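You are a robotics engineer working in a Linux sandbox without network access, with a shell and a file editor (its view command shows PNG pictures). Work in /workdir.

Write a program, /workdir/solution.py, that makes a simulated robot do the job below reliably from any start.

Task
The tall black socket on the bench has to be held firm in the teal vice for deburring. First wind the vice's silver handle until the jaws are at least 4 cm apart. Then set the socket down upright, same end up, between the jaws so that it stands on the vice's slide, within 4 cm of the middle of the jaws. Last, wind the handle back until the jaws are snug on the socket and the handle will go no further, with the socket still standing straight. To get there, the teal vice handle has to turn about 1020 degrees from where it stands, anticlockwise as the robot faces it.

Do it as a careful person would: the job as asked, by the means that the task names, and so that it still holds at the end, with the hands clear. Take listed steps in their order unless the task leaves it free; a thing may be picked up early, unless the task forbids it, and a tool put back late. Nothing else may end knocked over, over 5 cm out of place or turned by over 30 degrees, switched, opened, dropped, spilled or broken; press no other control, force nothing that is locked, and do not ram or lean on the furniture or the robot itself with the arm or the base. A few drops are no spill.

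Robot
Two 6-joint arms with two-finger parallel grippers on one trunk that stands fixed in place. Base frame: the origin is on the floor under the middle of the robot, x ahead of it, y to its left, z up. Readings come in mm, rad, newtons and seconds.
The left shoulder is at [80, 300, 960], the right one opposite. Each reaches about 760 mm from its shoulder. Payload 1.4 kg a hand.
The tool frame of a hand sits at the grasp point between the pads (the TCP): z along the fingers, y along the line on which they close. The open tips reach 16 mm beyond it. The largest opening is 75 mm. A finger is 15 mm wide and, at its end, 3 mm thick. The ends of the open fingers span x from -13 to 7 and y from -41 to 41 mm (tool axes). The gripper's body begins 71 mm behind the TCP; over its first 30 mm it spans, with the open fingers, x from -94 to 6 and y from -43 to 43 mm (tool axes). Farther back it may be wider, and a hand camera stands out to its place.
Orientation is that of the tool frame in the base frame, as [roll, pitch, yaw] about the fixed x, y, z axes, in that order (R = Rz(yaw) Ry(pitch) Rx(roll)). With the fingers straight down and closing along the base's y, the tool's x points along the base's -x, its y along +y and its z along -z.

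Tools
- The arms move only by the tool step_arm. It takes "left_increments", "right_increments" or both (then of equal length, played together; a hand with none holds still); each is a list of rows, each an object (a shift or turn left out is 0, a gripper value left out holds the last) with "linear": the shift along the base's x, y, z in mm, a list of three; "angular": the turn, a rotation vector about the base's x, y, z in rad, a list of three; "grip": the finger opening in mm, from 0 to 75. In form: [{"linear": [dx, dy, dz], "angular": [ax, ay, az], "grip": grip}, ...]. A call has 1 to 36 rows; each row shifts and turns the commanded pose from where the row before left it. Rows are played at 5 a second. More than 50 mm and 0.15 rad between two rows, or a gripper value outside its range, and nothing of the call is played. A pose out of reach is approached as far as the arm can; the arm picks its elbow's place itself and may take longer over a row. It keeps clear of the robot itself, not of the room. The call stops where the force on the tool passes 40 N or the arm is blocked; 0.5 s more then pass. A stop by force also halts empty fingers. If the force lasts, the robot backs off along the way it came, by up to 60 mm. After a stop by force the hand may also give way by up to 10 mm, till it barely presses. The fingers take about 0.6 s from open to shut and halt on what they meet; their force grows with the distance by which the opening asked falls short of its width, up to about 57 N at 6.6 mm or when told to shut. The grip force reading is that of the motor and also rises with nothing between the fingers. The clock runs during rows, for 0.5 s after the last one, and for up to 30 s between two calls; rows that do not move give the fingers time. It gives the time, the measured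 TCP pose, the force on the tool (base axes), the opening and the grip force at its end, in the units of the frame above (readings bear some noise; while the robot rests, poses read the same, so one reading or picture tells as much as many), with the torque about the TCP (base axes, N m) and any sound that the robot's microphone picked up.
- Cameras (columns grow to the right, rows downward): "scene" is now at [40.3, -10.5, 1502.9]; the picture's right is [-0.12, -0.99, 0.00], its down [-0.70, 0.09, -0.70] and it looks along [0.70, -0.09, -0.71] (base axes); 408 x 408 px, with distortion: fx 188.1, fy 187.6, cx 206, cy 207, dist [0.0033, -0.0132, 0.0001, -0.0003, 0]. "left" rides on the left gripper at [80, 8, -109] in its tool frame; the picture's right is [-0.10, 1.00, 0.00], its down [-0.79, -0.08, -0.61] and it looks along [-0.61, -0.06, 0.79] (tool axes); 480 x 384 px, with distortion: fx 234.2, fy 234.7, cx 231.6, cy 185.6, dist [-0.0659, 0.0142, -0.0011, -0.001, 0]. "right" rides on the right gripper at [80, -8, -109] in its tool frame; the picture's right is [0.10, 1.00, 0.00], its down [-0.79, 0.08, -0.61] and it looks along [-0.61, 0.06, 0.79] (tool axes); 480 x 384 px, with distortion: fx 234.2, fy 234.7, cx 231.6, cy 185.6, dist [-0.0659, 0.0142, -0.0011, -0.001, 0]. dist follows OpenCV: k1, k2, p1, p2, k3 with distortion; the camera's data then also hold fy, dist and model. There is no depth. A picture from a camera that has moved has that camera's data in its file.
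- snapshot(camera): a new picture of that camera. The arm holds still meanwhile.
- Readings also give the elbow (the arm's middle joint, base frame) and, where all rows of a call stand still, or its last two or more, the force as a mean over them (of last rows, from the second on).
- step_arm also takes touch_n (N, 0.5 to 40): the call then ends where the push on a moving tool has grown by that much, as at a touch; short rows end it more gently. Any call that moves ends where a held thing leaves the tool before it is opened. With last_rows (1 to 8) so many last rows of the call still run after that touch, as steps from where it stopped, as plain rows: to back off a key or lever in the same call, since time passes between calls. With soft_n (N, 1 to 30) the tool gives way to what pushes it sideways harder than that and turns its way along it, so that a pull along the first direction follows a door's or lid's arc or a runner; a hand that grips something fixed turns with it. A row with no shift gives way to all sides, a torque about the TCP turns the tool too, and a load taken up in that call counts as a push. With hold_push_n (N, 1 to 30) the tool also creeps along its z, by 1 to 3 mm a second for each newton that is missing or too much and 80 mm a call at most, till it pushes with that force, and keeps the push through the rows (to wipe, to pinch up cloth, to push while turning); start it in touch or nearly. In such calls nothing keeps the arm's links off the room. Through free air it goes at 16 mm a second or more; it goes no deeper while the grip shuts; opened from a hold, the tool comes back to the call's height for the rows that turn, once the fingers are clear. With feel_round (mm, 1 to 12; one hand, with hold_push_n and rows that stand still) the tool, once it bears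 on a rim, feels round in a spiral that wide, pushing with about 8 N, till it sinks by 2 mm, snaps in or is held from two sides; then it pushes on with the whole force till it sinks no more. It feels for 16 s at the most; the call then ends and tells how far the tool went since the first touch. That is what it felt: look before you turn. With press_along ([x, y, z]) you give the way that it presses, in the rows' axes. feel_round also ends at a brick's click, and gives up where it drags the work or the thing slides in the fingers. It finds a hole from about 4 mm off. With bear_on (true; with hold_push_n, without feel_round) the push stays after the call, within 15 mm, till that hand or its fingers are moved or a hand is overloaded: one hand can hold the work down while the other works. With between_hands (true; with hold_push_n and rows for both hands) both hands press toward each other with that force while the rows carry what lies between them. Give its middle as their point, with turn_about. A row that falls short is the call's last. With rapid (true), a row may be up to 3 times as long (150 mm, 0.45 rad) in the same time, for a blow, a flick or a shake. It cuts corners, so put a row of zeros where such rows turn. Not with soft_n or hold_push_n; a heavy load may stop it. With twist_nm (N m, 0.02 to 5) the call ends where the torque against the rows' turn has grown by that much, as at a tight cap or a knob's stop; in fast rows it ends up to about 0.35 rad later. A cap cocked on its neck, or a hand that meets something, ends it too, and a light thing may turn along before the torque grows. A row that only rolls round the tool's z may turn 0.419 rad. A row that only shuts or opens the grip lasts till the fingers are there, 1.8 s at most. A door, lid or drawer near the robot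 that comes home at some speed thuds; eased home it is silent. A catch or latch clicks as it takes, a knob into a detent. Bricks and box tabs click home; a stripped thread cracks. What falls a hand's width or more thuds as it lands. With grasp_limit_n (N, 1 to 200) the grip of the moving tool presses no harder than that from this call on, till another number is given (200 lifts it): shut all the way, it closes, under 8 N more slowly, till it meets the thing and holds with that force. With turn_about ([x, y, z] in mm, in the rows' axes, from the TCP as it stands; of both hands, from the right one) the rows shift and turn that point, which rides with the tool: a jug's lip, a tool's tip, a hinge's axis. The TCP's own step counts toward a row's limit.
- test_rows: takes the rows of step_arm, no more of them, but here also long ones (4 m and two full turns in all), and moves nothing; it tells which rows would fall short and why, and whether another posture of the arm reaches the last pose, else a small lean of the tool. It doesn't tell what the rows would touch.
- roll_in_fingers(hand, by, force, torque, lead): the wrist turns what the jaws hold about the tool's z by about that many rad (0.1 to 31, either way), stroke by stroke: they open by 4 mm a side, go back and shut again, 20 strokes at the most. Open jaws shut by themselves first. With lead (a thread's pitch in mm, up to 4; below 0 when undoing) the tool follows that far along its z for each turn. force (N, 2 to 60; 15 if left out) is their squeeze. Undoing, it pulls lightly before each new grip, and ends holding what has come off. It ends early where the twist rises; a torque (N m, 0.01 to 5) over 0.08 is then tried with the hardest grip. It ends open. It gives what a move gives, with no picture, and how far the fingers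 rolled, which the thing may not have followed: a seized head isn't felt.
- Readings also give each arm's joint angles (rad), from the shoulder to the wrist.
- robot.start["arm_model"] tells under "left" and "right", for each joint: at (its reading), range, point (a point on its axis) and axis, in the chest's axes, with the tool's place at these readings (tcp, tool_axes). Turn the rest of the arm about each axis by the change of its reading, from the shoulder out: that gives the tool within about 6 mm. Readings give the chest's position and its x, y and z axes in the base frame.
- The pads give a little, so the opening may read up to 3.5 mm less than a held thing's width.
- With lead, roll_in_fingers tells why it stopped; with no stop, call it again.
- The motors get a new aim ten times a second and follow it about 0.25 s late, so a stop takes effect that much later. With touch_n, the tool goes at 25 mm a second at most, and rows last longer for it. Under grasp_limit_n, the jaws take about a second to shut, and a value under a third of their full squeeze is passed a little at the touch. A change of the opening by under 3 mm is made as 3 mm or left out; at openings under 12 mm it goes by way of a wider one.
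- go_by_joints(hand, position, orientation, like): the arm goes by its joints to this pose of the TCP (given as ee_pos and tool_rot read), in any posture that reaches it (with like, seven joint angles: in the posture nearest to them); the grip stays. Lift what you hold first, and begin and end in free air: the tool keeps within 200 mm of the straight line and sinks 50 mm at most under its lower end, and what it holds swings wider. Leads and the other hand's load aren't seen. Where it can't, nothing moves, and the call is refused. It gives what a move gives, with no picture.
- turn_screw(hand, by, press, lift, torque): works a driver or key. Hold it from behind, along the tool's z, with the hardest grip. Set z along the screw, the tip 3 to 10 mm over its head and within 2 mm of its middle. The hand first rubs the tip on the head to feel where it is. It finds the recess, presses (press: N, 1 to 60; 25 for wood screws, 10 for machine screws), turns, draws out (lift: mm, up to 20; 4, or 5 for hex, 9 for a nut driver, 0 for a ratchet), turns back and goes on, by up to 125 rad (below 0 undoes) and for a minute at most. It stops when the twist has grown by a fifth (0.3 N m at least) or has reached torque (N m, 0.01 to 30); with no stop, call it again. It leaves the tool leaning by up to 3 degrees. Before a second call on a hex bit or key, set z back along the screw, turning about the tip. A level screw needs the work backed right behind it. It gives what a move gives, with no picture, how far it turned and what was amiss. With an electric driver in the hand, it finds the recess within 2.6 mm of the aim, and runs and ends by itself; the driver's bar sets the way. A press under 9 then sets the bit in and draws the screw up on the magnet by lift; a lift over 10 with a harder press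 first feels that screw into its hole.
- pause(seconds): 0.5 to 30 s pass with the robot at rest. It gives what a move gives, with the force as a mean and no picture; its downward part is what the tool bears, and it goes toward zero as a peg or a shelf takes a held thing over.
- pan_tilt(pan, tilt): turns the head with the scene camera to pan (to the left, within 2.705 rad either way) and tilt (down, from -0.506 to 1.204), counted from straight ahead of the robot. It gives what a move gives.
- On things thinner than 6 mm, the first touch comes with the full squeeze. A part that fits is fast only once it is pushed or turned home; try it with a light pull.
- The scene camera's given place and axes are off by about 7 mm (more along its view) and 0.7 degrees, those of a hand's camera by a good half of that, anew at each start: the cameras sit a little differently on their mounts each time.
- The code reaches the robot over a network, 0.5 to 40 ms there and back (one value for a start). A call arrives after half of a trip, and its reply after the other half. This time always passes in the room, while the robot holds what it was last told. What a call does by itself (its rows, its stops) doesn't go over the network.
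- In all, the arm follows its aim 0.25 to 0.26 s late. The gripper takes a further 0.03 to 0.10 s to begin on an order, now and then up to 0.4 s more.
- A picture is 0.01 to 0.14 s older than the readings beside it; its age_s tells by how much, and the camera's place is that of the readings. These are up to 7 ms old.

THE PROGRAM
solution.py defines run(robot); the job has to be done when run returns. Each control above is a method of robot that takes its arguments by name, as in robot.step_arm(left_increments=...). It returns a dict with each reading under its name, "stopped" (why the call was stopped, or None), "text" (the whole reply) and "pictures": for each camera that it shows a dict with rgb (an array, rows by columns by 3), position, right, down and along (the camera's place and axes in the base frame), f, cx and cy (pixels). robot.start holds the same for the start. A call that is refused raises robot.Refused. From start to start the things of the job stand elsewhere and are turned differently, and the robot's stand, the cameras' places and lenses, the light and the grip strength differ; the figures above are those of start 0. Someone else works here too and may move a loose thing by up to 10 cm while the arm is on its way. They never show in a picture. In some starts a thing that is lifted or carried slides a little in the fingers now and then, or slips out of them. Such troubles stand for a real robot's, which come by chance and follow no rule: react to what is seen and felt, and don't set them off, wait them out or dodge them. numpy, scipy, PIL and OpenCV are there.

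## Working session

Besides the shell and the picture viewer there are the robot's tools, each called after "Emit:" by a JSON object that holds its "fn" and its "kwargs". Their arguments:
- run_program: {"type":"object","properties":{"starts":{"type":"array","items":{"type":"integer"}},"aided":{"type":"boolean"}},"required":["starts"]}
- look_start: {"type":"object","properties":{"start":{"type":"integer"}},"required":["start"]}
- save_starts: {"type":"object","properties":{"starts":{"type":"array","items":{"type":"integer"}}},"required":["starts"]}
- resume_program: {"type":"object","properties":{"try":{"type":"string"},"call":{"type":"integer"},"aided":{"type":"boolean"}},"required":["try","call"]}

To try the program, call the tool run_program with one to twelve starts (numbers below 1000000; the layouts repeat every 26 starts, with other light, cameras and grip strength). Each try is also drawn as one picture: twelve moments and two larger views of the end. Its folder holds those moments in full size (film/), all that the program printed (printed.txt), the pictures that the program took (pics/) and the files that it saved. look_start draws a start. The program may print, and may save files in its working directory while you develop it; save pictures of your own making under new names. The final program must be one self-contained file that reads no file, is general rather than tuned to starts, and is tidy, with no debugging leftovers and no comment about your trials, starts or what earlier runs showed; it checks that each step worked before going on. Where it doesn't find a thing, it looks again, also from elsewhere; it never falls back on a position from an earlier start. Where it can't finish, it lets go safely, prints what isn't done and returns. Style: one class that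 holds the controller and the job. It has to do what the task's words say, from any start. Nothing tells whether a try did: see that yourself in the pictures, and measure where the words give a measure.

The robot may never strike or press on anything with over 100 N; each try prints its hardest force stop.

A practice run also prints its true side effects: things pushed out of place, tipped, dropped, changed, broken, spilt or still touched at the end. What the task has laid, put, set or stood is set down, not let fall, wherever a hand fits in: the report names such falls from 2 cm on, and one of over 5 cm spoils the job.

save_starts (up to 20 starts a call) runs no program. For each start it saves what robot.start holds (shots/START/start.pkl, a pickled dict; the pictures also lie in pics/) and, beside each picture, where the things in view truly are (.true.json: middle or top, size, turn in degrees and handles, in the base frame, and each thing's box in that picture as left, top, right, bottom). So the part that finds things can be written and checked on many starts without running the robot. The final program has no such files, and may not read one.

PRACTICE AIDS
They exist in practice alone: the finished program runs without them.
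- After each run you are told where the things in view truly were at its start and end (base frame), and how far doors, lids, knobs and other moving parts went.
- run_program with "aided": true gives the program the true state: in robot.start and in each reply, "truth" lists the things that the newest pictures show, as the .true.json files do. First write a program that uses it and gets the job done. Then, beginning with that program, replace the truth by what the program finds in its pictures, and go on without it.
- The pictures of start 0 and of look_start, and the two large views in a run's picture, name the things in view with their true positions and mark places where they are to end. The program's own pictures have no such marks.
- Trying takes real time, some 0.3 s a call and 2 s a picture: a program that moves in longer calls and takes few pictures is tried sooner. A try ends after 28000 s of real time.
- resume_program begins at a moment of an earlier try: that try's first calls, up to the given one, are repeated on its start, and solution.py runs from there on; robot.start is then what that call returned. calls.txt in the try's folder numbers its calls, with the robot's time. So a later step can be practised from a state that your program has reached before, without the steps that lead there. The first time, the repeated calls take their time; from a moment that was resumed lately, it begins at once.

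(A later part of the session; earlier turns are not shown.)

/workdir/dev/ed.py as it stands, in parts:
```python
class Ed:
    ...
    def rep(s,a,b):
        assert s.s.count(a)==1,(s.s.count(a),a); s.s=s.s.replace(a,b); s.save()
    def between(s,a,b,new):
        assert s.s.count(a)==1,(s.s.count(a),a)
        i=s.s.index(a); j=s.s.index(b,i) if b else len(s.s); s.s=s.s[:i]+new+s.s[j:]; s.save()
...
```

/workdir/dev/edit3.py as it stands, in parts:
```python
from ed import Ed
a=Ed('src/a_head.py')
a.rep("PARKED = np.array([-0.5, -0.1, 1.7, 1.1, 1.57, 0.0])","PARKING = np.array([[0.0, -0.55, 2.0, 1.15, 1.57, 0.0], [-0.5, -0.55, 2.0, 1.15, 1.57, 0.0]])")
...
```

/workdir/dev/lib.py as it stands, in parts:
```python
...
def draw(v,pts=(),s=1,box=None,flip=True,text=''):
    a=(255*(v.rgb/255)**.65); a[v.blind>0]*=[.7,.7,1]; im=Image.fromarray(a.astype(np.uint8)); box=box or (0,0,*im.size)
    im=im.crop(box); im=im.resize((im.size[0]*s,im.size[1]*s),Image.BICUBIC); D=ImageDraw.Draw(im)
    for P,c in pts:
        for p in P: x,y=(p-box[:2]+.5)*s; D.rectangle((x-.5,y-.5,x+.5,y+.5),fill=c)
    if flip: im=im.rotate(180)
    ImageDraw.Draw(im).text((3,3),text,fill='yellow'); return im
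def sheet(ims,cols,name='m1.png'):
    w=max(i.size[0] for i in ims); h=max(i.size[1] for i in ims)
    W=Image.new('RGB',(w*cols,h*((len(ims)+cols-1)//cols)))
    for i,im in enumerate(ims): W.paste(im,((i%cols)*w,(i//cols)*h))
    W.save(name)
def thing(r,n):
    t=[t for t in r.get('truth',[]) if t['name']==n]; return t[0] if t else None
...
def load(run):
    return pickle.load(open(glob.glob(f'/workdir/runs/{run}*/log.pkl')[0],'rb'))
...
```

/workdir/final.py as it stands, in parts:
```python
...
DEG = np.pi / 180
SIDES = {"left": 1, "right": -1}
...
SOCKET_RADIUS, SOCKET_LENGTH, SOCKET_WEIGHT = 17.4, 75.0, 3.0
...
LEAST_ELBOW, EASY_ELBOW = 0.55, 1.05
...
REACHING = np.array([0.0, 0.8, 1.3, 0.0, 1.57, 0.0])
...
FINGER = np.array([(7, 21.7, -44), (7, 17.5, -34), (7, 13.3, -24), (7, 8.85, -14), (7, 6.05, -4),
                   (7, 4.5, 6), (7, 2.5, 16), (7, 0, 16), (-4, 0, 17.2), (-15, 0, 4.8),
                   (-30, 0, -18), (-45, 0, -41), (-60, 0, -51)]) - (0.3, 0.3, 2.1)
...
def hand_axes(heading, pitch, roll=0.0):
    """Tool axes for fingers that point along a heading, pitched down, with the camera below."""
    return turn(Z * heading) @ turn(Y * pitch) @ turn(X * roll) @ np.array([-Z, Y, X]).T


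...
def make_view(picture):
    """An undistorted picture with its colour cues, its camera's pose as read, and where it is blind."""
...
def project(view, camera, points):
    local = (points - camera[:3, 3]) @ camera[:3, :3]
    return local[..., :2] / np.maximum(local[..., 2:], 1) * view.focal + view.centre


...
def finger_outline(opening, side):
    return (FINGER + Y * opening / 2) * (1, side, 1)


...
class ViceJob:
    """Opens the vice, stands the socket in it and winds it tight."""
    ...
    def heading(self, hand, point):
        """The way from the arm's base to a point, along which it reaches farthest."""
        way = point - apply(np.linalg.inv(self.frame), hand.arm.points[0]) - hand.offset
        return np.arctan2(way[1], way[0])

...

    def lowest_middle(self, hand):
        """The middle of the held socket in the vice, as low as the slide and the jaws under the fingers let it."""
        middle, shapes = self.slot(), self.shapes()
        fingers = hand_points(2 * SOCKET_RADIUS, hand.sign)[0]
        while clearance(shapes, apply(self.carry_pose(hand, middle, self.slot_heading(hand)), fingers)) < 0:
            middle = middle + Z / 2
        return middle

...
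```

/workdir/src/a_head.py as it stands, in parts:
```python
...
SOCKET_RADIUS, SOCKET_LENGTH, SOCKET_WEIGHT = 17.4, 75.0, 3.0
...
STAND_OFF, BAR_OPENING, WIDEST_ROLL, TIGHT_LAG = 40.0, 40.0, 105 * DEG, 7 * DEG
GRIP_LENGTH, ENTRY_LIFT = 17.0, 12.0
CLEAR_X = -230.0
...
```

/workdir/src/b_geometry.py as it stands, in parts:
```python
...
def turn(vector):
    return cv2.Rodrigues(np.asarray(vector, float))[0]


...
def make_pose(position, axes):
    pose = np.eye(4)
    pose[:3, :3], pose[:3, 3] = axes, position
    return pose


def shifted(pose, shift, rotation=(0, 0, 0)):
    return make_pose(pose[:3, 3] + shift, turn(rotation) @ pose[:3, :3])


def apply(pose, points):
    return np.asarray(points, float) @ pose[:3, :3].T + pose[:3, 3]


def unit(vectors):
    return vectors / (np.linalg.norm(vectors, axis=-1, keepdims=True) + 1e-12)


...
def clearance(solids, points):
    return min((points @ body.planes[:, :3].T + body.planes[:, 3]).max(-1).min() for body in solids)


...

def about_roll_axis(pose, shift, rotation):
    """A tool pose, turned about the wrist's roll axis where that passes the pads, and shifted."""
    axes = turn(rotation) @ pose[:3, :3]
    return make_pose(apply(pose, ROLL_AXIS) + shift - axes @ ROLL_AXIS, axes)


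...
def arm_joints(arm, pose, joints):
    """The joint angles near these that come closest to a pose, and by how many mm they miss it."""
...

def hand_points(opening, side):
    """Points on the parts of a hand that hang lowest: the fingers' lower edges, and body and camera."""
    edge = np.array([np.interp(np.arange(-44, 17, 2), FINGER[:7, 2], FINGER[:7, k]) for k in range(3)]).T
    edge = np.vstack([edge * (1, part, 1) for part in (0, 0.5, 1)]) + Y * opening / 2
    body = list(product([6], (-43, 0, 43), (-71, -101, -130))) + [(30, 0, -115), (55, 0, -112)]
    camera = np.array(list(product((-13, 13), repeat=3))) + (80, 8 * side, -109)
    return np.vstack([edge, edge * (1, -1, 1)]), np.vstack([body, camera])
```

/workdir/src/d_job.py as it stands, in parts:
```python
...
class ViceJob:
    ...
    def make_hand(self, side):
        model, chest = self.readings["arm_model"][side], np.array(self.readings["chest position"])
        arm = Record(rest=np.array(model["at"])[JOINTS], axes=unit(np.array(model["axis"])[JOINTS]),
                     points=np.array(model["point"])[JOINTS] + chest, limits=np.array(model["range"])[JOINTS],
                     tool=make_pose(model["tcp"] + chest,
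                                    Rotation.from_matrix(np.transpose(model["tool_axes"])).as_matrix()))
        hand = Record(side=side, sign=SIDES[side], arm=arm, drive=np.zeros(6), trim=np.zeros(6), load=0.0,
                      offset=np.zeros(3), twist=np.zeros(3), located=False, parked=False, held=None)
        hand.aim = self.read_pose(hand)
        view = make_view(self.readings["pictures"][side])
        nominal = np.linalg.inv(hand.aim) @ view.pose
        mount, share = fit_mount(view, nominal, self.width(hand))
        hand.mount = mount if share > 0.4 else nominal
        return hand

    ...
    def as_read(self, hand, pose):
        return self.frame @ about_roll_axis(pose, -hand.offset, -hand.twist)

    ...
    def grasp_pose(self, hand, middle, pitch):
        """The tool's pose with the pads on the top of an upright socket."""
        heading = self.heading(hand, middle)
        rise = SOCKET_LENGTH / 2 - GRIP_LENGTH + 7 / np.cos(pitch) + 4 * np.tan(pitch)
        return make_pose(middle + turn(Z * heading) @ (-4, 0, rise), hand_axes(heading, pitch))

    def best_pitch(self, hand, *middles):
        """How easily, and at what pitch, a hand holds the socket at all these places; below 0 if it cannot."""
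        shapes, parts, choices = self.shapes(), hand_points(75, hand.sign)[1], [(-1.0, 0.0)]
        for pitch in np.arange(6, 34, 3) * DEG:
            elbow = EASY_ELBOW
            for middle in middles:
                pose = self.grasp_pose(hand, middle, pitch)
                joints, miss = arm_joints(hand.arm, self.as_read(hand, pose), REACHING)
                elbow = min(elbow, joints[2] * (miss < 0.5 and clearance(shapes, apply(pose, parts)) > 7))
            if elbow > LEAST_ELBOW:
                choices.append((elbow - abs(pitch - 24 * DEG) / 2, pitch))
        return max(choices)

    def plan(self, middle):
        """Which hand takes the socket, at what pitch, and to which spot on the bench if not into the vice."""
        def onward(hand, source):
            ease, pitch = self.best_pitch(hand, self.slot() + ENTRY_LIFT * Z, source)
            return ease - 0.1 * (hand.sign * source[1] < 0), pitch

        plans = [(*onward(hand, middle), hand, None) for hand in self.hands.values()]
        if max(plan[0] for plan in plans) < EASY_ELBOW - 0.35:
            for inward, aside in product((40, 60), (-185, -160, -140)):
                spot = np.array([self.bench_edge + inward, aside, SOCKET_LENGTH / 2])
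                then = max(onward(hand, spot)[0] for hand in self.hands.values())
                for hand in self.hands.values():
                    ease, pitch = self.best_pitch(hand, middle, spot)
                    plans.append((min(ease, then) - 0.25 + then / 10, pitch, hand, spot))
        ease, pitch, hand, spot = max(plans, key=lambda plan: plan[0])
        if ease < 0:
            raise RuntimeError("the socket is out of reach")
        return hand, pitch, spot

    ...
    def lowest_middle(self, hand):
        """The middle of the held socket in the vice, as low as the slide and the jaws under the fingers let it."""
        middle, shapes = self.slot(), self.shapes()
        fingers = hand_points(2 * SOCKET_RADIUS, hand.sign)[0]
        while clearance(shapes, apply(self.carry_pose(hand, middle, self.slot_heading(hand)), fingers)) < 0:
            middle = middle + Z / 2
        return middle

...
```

Emit:
{"fn": "run_program", "kwargs": {"starts": [3,9,16], "aided": true}}

```text
start 3: the program ran to its end; ended at 62 s after 34 calls; force stops 0; side effects: impact socket x5 tipped; impact socket x5 was dropped, not set down; picture: runs/016_start3/film.png
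truly, at the start (base frame, mm): teal vice handle middle [533.0, 20.0, 915.0], turned to 1620.0 degrees (shut 0.0, open 2880.0); impact socket middle [610.0, -200.0, 877.0], turned -90.0 degrees; teal vice jaws top [630.0, 20.0, 937.0], turned -90.0 degrees; socket middle [600.0, 201.0, 859.0], turned -90.0 degrees; teal vice jaw middle [622.0, 20.0, 930.0], slid to 27.0 (shut 0.0, open 48.0)
truly, at the end (base frame, mm): teal vice handle middle [533.0, 20.0, 915.0], turned to 1620.0 degrees (shut 0.0, open 2880.0); impact socket middle [664.0, -133.0, 857.0], turned 60.0 degrees; teal vice jaws top [630.0, 20.0, 937.0], turned -90.0 degrees; teal vice jaw middle [622.0, 20.0, 930.0], slid to 27.0 (shut 0.0, open 48.0); socket middle [441.0, 572.0, 949.0], turned -101.0 degrees; socket middle [600.0, 201.0, 859.0], turned -90.0 degrees; moving half of the red hose pliers middle [447.0, 716.0, 936.0], turned to 0.0 degrees (shut 0.0, open 30.0); hose pliers middle [463.0, 708.0, 936.0], turned -85.0 degrees; rail anvil middle [920.0, -332.0, 915.0], turned -90.0 degrees
truly, parts that move: teal vice handle turns from 0 (shut) to 2880 (open) degrees: 1620 at the start, 1620 to 1620 on the way, 1620 at the end; teal vice jaw slides from 0 (shut) to 48 (open) mm: 27 at the start, 27 to 27 on the way, 27 at the end; moving half of the red hose pliers turns from 0 (shut) to 30 (open) degrees: 0 at the start, 0 to 0 on the way, 0 at the end

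start 9: the program ran to its end; ended at 64 s after 36 calls; force stops 0; side effects: impact socket x5 tipped; impact socket x5 was dropped, not set down; impact socket was let fall 5 cm into its place; picture: runs/016_start9/film.png
truly, at the start (base frame, mm): teal vice handle middle [533.0, 20.0, 915.0], turned to 1620.0 degrees (shut 0.0, open 2880.0); impact socket middle [610.0, -200.0, 877.0], turned -90.0 degrees; teal vice jaws top [630.0, 20.0, 937.0], turned -90.0 degrees; socket middle [600.0, 201.0, 859.0], turned -90.0 degrees; teal vice jaw middle [622.0, 20.0, 930.0], slid to 27.0 (shut 0.0, open 48.0); moving half of the red hose pliers middle [447.0, 716.0, 936.0], turned to 0.0 degrees (shut 0.0, open 30.0)
truly, at the end (base frame, mm): teal vice handle middle [533.0, 20.0, 915.0], turned to 1620.0 degrees (shut 0.0, open 2880.0); impact socket middle [618.0, -98.0, 857.0], turned -5.0 degrees; teal vice jaws top [630.0, 20.0, 937.0], turned -90.0 degrees; teal vice jaw middle [622.0, 20.0, 930.0], slid to 27.0 (shut 0.0, open 48.0); socket middle [600.0, 201.0, 859.0], turned -90.0 degrees; rail anvil middle [920.0, -332.0, 915.0], turned -90.0 degrees; hose pliers middle [463.0, 708.0, 936.0], turned -85.0 degrees
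truly, parts that move: teal vice handle turns from 0 (shut) to 2880 (open) degrees: 1620 at the start, 1620 to 1620 on the way, 1620 at the end; teal vice jaw slides from 0 (shut) to 48 (open) mm: 27 at the start, 27 to 27 on the way, 27 at the end; moving half of the red hose pliers turns from 0 (shut) to 30 (open) degrees: 0 at the start, 0 to 0 on the way, 0 at the end

start 16: the program ran to its end; ended at 63 s after 35 calls; force stops 0; side effects: impact socket x5 tipped; impact socket x5 was dropped, not set down; impact socket was let fall 9 cm into its place; picture: runs/016_start16/film.png
truly, at the start (base frame, mm): teal vice handle middle [533.0, 20.0, 915.0], turned to 1620.0 degrees (shut 0.0, open 2880.0); impact socket middle [610.0, -200.0, 877.0], turned -90.0 degrees; teal vice jaws top [630.0, 20.0, 937.0], turned -90.0 degrees; socket middle [600.0, 201.0, 859.0], turned -90.0 degrees; teal vice jaw middle [622.0, 20.0, 930.0], slid to 27.0 (shut 0.0, open 48.0); moving half of the red hose pliers middle [447.0, 716.0, 936.0], turned to 0.0 degrees (shut 0.0, open 30.0)
truly, at the end (base frame, mm): teal vice handle middle [533.0, 20.0, 915.0], turned to 1620.0 degrees (shut 0.0, open 2880.0); impact socket middle [603.0, -121.0, 857.0], turned -172.0 degrees; teal vice jaws top [630.0, 20.0, 937.0], turned -90.0 degrees; teal vice jaw middle [622.0, 20.0, 930.0], slid to 27.0 (shut 0.0, open 48.0); socket middle [600.0, 201.0, 859.0], turned -90.0 degrees; moving half of the red hose pliers middle [447.0, 716.0, 936.0], turned to 0.0 degrees (shut 0.0, open 30.0); rail anvil middle [920.0, -332.0, 915.0], turned -90.0 degrees; hose pliers middle [463.0, 708.0, 936.0], turned -85.0 degrees
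truly, parts that move: teal vice handle turns from 0 (shut) to 2880 (open) degrees: 1620 at the start, 1620 to 1620 on the way, 1620 at the end; teal vice jaw slides from 0 (shut) to 48 (open) mm: 27 at the start, 27 to 27 on the way, 27 at the end; moving half of the red hose pliers turns from 0 (shut) to 30 (open) degrees: 0 at the start, 0 to 0 on the way, 0 at the end
```

```bash
cd /workdir && grep -h "'name'" runs/016_start*/notes.txt | cut -c1-400; cat > dev/v12.py <<'E'
from lib import *
ims=[]
for f in sorted(glob.glob(f'runs/{sys.argv[1]}*/log.pkl')):
    start,log=pickle.load(open(f,'rb'))
    for n,(name,tag,k,r,st) in enumerate(log,1):
        if name=='snapshot' and tag=='hand_view':
            v=make_view(r['pictures'][k['camera']]); S=thing(r,'impact socket')
            c=project(v,v.pose,np.array(S['centre'],float)).astype(int) if S else np.array([240,190])
            ims.append(draw(v,s=2,box=(c[0]-70,c[1]-70,c[0]+70,c[1]+70),flip=False,text=f'{f[9:16]} {n}'))
sheet(ims,6)
E
python3 dev/v12.py 016
```

```text
 27 {'name': 'impact socket', 'centre': [603.0, -121.0, 857.0], 'size': [35.0, 35.0, 75.0], 'yaw': -172.0, 'tilt': 90, 'foot_top_z': [838.0, 877.0]}
 26 {'name': 'impact socket', 'centre': [585.0, -89.0, 857.0], 'size': [35.0, 35.0, 75.0], 'yaw': 55.0, 'tilt': 90, 'foot_top_z': [836.0, 878.0]}
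 28 {'name': 'impact socket', 'centre': [618.0, -98.0, 857.0], 'size': [35.0, 35.0, 75.0], 'yaw': -5.0, 'tilt': 90, 'foot_top_z': [837.0, 877.0]}
```

View /workdir/m1.png

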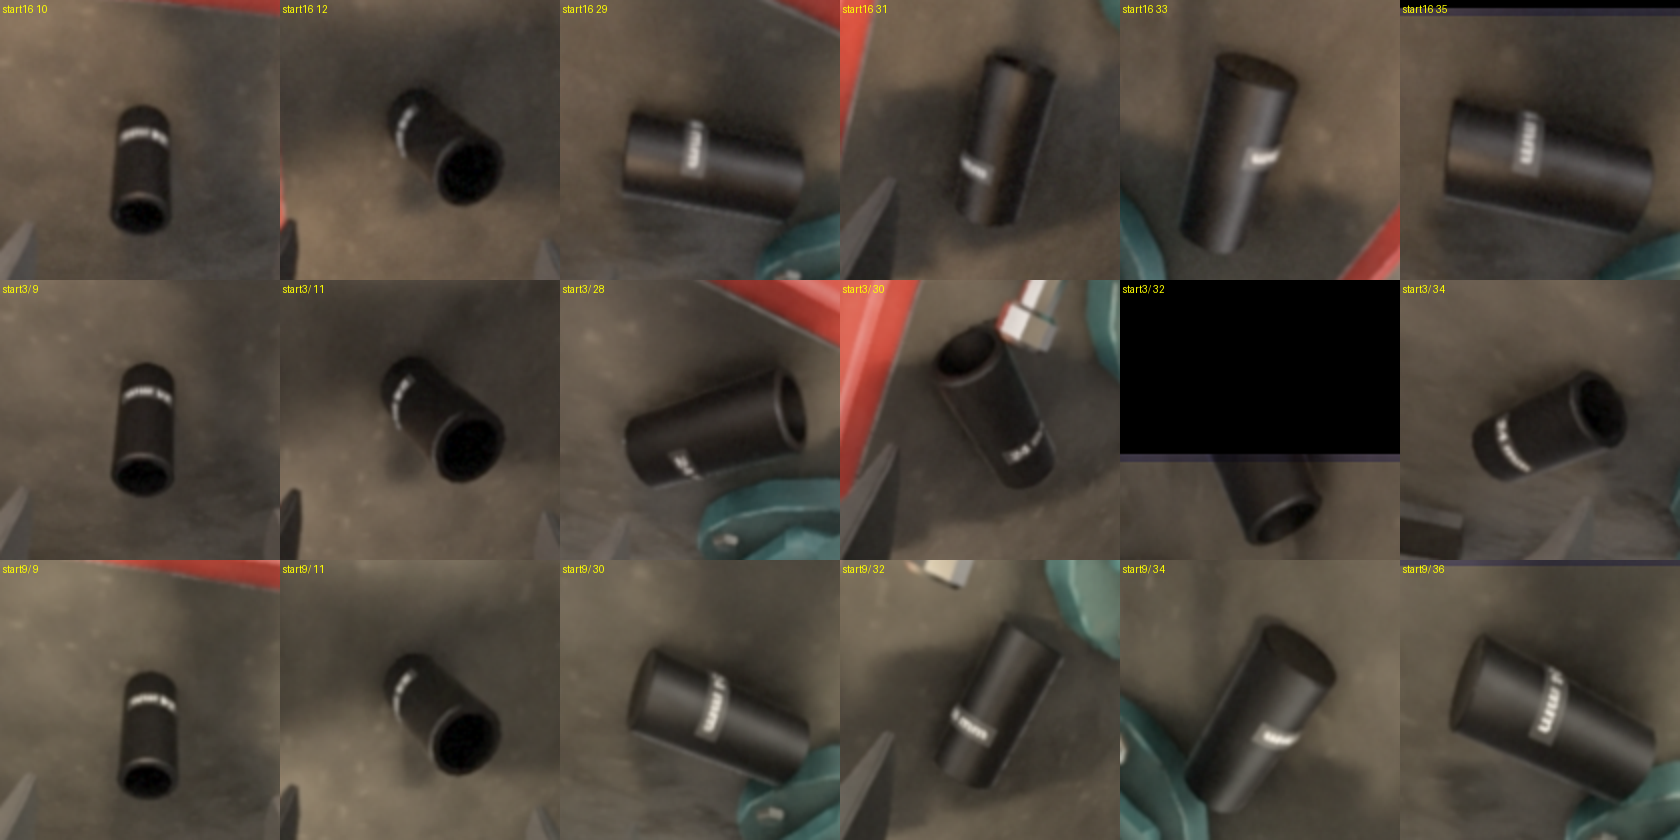

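```bash
cd /workdir && for r in 3 9; do tail -14 runs/016_start$r/notes.txt | grep -v "'name'" | sed -E "s/miss\[.*\] el/el/; s/ +/ /g; s/H1[0-9]+//" | cut -c1-120; done
```

```text
 22 carry/move r t38 at[ -35.1 -179.4 120. ] el1.80 w33.3 S[ -34. -180. 87.] t1 
 23 set_grip r t39 at[ -28.3 -177.9 143.7] el1.80 w74.9 S[ -59. -111. 17.] t90 
 24 park/withdraw/move r t41 at[-229.6 -231.2 148.2] el2.60 w74.9 S[ -58. -109. 17.] t90 
 25 park r t45 at[-396.9 -422.6 199.9] el2.00 w74.9 S[ -58. -109. 17.] t90 
 26 scene_view snapshot {'camera': 'scene'} S[ -58. -109. 17.] t90 
 27 move r t49 at[-108.2 -108.9 99.9] el1.33 w74.9 S[ -58. -109. 17.] t90 
 28 hand_view snapshot {'camera': 'right'} S[ -58. -109. 17.] t90 
 29 move r t53 at[-107.9 -108.5 101. ] el1.61 w74.9 S[ -58. -109. 17.] t90 
 30 hand_view snapshot {'camera': 'right'} S[ -58. -109. 17.] t90 
 31 move r t59 at[-107.6 -109.6 100.6] el1.59 w74.9 S[ 21. -153. 17.] t90 
 32 hand_view snapshot {'camera': 'right'} S[ 21. -153. 17.] t90 
 33 move r t62 at[ -79.6 -108.4 101. ] el1.13 w74.9 S[ 21. -153. 17.] t90 
 34 hand_view snapshot {'camera': 'right'} S[ 21. -153. 17.] t90 
 24 carry/move r t40 at[ -32.1 -178. 111. ] el1.81 w33.2 S[ -31. -177. 80.] t1 
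 25 set_grip r t41 at[ -25.1 -176.5 123. ] el1.80 w74.9 S[ -25. -118. 17.] t90 
 26 park/withdraw/move r t44 at[-228.9 -234.5 127.4] el2.64 w74.9 S[ -25. -118. 17.] t90 
 27 park r t47 at[-396.3 -422.1 196.3] el2.00 w74.9 S[ -25. -118. 17.] t90 
 28 scene_view snapshot {'camera': 'scene'} S[ -25. -118. 17.] t90 
 29 move r t51 at[ -74.3 -116.7 101.4] el1.14 w74.9 S[ -25. -118. 17.] t90 
 30 hand_view snapshot {'camera': 'right'} S[ -25. -118. 17.] t90 
 31 move r t55 at[ -75.6 -115.4 98.6] el1.46 w74.9 S[ -25. -118. 17.] t90 
 32 hand_view snapshot {'camera': 'right'} S[ -25. -118. 17.] t90 
 33 move r t61 at[ -75.4 -118.5 100. ] el1.46 w74.9 S[ -25. -118. 17.] t90 
 34 hand_view snapshot {'camera': 'right'} S[ -25. -118. 17.] t90 
 35 move r t64 at[ -45. -116.5 102.7] el0.87 w74.9 S[ -25. -118. 17.] t90 
 36 hand_view snapshot {'camera': 'right'} S[ -25. -118. 17.] t90 
```

```bash
cd /workdir && cat dev/ed.py; cat dev/p1.py; cat > dev/edit4.py <<'E'
from ed import Ed
g=Ed('../src/b_geometry.py')
g.rep('''def about_roll_axis(''','''def socket_frame(middle, axis, toward):
    """A frame in the socket's middle, with z along its axis and x as near to toward as can be."""
    across = unit(np.cross(axis, toward))
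    return make_pose(middle, np.array([np.cross(across, axis), across, axis]).T)


def lying_holds(middle, axis, grasp):
    """The tool's poses for a grasp, given in the socket's frame, on a lying socket: from above and from aslant."""
    return [socket_frame(middle, axis, turn(axis * slant * DEG) @ -Z) @ grasp for slant in (0, 18, -18, 32, -32)]


def way_down(pose):
    """The poses by which a hand comes from high over the bench down to this one."""
    near = shifted(pose, -35 * pose[:3, 2])
    return [shifted(near, 100 * Z), near, pose]


def about_roll_axis(''')
s=open('../src/b_geometry.py').read()
s=s[:s.index('def hand_points')]+'''def finger_points(opening):
    """Points on the fingers' edges at the camera's side, which hang lowest."""
    edge = np.array([np.interp(np.arange(-44, 17, 2), FINGER[:7, 2], FINGER[:7, k]) for k in range(3)]).T
    edge = np.vstack([edge * (1, part, 1) for part in (0, 0.5, 1)]) + Y * opening / 2
    return np.vstack([edge, edge * (1, -1, 1)])


def body_points(side):
    """Points on the gripper's body, the wrist and the camera."""
    body = product(range(-94, 7, 20), (-43, -22, 0, 22, 43), (-71, -101, -130))
    wrist = product((-80, -44, -8), (-36, 0, 36), range(-160, -251, -30))
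    camera = np.array(list(product((-13, 13), repeat=3))) + (80, 8 * side, -109)
    return np.vstack([*body, *wrist, (30, 0, -115), (55, 0, -112), camera])
'''
open('../src/b_geometry.py','w').write(s)
d=Ed('../src/d_job.py')
d.rep('''        fingers = hand_points(2 * SOCKET_RADIUS, hand.sign)[0]
''','''        fingers = finger_points(2 * SOCKET_RADIUS)
''')
d.between('    def best_pitch(','    def plan(','''    def ease(self, hand, shapes, *poses):
        """How far the elbow stays bent at the last of these poses; 0 if out of reach or too near the vice or bench."""
        for pose in poses:
            if clearance(shapes, apply(pose, hand.body)) < 7:
                return 0.0
        joints, miss = arm_joints(hand.arm, self.as_read(hand, poses[-1]), REACHING)
        return min(joints[2], EASY_ELBOW) * (miss < 0.5 and joints[2] > LEAST_ELBOW)

    def best_pitch(self, hand, *middles):
        """How easily, and at what pitch, a hand holds the socket at all these places; below 0 if it cannot."""
        shapes, choices = self.shapes(), [(-1.0, 0.0)]
        for pitch in np.arange(6, 34, 3) * DEG:
            ease = min(self.ease(hand, shapes, self.grasp_pose(hand, middle, pitch)) for middle in middles)
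            if ease:
                choices.append((ease - abs(pitch - 24 * DEG) / 2, pitch))
        return max(choices)

''')
d.rep('''                      offset=np.zeros(3), twist=np.zeros(3), located=False, parked=False, held=None)''',
'''                      body=body_points(SIDES[side]), offset=np.zeros(3), twist=np.zeros(3),
                      located=False, parked=False, held=None)''')
E
cd dev; sed -n 1,30p ed.py >/dev/null
```

```text
class Ed:
    def __init__(s,p): s.p='/workdir/'+p; s.s=open(s.p).read()
    def rep(s,a,b):
        assert s.s.count(a)==1,(s.s.count(a),a); s.s=s.s.replace(a,b); s.save()
    def between(s,a,b,new):
        assert s.s.count(a)==1,(s.s.count(a),a)
        i=s.s.index(a); j=s.s.index(b,i) if b else len(s.s); s.s=s.s[:i]+new+s.s[j:]; s.save()
    def save(s): open(s.p,'w').write(s.s)
from lib import *
exec(open('src/d_job.py').read())
for s in (0,4,23,6,10,12,3,2,11,5):
    st=pickle.load(open(f'shots/{s}/start.pkl','rb')); j=ViceJob(Record(start=st))
    T=json.load(open(glob.glob(f'shots/{s}/pics/*scene.true.json')[0]))['things']; H=[t for t in T if t['name']=='teal vice handle'][0]['pivot']; O=np.array([H[0]+110,H[1],840])
    j.frame=make_pose(O,np.eye(3)); j.gap=49.5; j.bench_edge=-110; j.bar=0; t=time.time()
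    h,p,spot=j.plan(np.array([-33,-220,37.5])); out=f'{s} {H[:2]} {h.side} {p/DEG:.0f} {spot} {time.time()-t:.1f}s'
    if spot is not None: h,p,spot=j.plan(spot); out+=f' then {h.side} {p/DEG:.0f} {spot}'
    print(out)
```

```bash
cd /workdir && cp -r src src_v2 && sed -i "s#Ed('../src#Ed('src#; s#open('../src#open('/workdir/src#" dev/edit4.py && cat >> dev/edit4.py <<'E'
d.rep('''    def lowest_middle(self, hand):''','''    def plan_raising(self, middle, top):
        """Which hand takes the lying socket, with what grasp and in what pose, and in what pose it puts it down.

        The socket is stood up where that can be done; if not, it is laid down where it is easier to take.
        """
        shapes, holds = self.shapes(), []
        fingers = np.vstack([finger_outline(LYING_OPENING, side) for side in (1, -1)])
        for hand, end, along, lean in product(self.hands.values(), (1, -1), (-20, 0, 20), (-45, -30, -15, 8, 20, 33)):
            grasp = make_pose((-8, 0, along), hand_axes(0, lean * DEG))
            for rank, pose in enumerate(lying_holds(middle, end * top, grasp)):
                ease = clearance(shapes[:-1], apply(pose, fingers)) > 3 and self.ease(hand, shapes, *way_down(pose))
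                if ease:
                    holds.append(Record(hand=hand, grasp=grasp, take=pose, ease=ease - rank / 50 - abs(along) / 500,
                                        stands=end > 0 and lean > 0 and along >= 0))
        holds.sort(key=lambda hold: -hold.ease)

        def standing(hold):
            for aside in (-190, -165, -140) if hold.stands else ():
                spot = np.array([self.bench_edge + 45, aside, SOCKET_LENGTH / 2])
                yield socket_frame(spot, Z, turn(Z * self.heading(hold.hand, spot)) @ X) @ hold.grasp

        def lying(hold, spot, askew):
            for bearing in {90 - askew, 90 + askew, askew - 90, -90 - askew}:
                way = turn(Z * (self.heading(hold.hand, spot) + bearing * DEG)) @ X
                yield from lying_holds(spot, way, hold.grasp)

        spots = [np.array([self.bench_edge + 45, -200, SOCKET_RADIUS]), middle]
        for goal in [None, *product((0, 25, 50, 75), spots)]:
            for hold in holds[:None if goal is None else 24]:
                poses = standing(hold) if goal is None else lying(hold, goal[1], goal[0])
                ease, put = max(((self.ease(hold.hand, shapes, *way_down(pose)), pose) for pose in poses),
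                                key=lambda choice: choice[0], default=(0, None))
                if ease:
                    return hold, put, goal
        raise RuntimeError("the socket has fallen over where it cannot be reached")

    def lowest_middle(self, hand):''')
a=Ed('src/a_head.py')
a.rep('GRIP_LENGTH, ENTRY_LIFT = 17.0, 12.0','GRIP_LENGTH, ENTRY_LIFT, LYING_OPENING = 17.0, 12.0, 48.0')
E
cd dev && python3 edit4.py && cd .. && python3 dev/p1.py && cat > dev/p3.py <<'E'
from lib import *
rng=np.random.default_rng(int(sys.argv[1]))
for s in map(int,sys.argv[2:]):
    st=pickle.load(open(f'shots/{s}/start.pkl','rb')); j=ViceJob(Record(start=st))
    T=json.load(open(glob.glob(f'shots/{s}/pics/*scene.true.json')[0]))['things']; H=[t for t in T if t['name']=='teal vice handle'][0]['pivot']; O=np.array([H[0]+110,H[1],840])
    j.frame=make_pose(O,np.eye(3)); j.gap=49.5; j.bench_edge=-106; j.bar=0; out=f'{s} {H[:2]}'
    for m,yaw in (((-40,-162),95),((-17,-141),76),((-38,-120),90),((-58,-109),125),((-80,150),165),((-30,-200),0),((-30,-200),-45),((-30,130),90)):
        m=np.array([*m,17.4]); top=turn(Z*yaw*DEG)@X; t=time.time(); steps=''
        for _ in range(4):
            try: hold,put,goal=j.plan_raising(m,top)
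            except RuntimeError: steps+='X'; break
            steps+=hold.hand.side[0]+f'{hold.ease*10:.0f}'
            if goal is None: steps+='!'; break
            M=put@np.linalg.inv(hold.take); m=apply(M,m); top=M[:3,:3]@top
        out+=f' {steps}({time.time()-t:.0f})'
    print(out,flush=True)
E
(python3 dev/p3.py 0 0 4 23 6 10 > /tmp/a.txt &  python3 dev/p3.py 0 12 3 2 11 5 > /tmp/b.txt; wait; cat /tmp/a.txt /tmp/b.txt)
```

```text
0 [633.0, 70.0] right 24 [ -70.  -140.    37.5] 1.7s then left 12 None
4 [633.0, 20.0] right 6 None 0.1s
23 [583.0, -30.0] right 21 None 0.1s
6 [583.0, 20.0] right 15 None 0.1s
10 [583.0, 70.0] right 9 None 0.1s
12 [583.0, 120.0] left 12 None 0.1s
3 [533.0, 20.0] right 24 None 0.1s
2 [533.0, 70.0] right 21 None 0.1s
11 [533.0, 120.0] left 24 None 0.1s
5 [533.0, 170.0] left 24 None 0.1s
0 [633.0, 70.0] X(2) r4r9r6r6(8) X(1) X(1) l10l9!(4) r9r9r6r6(9) r8r9r6r6(10) X(1)
4 [633.0, 20.0] X(1) r6r10r7!(5) X(1) r6r6!(3) l10l9!(4) r9r10r7!(7) r8r7!(4) X(1)
23 [583.0, -30.0] r9!(1) r10r10!(3) r10r10!(3) r10r10!(2) r7r10!(4) r10r10!(4) r10r10!(4) l9!(1)
6 [583.0, 20.0] r7!(1) r10r10!(3) r10r10!(3) r10r10!(2) l10l10!(4) r10r10!(4) r10r10!(4) l10!(1)
10 [583.0, 70.0] r10r10!(3) r10r10!(3) r10r10!(3) r9r10!(3) l10l10!(4) r10r10!(4) r10r10!(4) l10!(1)
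12 [583.0, 120.0] r9r9!(3) r9r9!(3) r8r9!(3) r5r9!(3) l10l10!(4) r10r9!(4) r10r9!(4) l10!(1)
3 [533.0, 20.0] r10!(1) r10r10!(3) r10r10!(2) r10r10!(2) r7!(1) r10r10!(4) r6!(2) l10!(1)
2 [533.0, 70.0] r9!(1) r10r10!(3) r10r10!(2) r10r10!(2) l10l10!(4) r10r10!(4) r6!(2) l10!(1)
11 [533.0, 120.0] r5!(1) r10r10!(3) r10r10!(2) r10r10!(2) l10r10r10!(5) r10r10!(4) r10r10!(4) l10!(1)
5 [533.0, 170.0] r10r10!(3) r10r10!(3) r10r10!(2) l10l9!(2) l10l9!(3) r10r10!(4) l10r10r10!(5) l10!(1)
```

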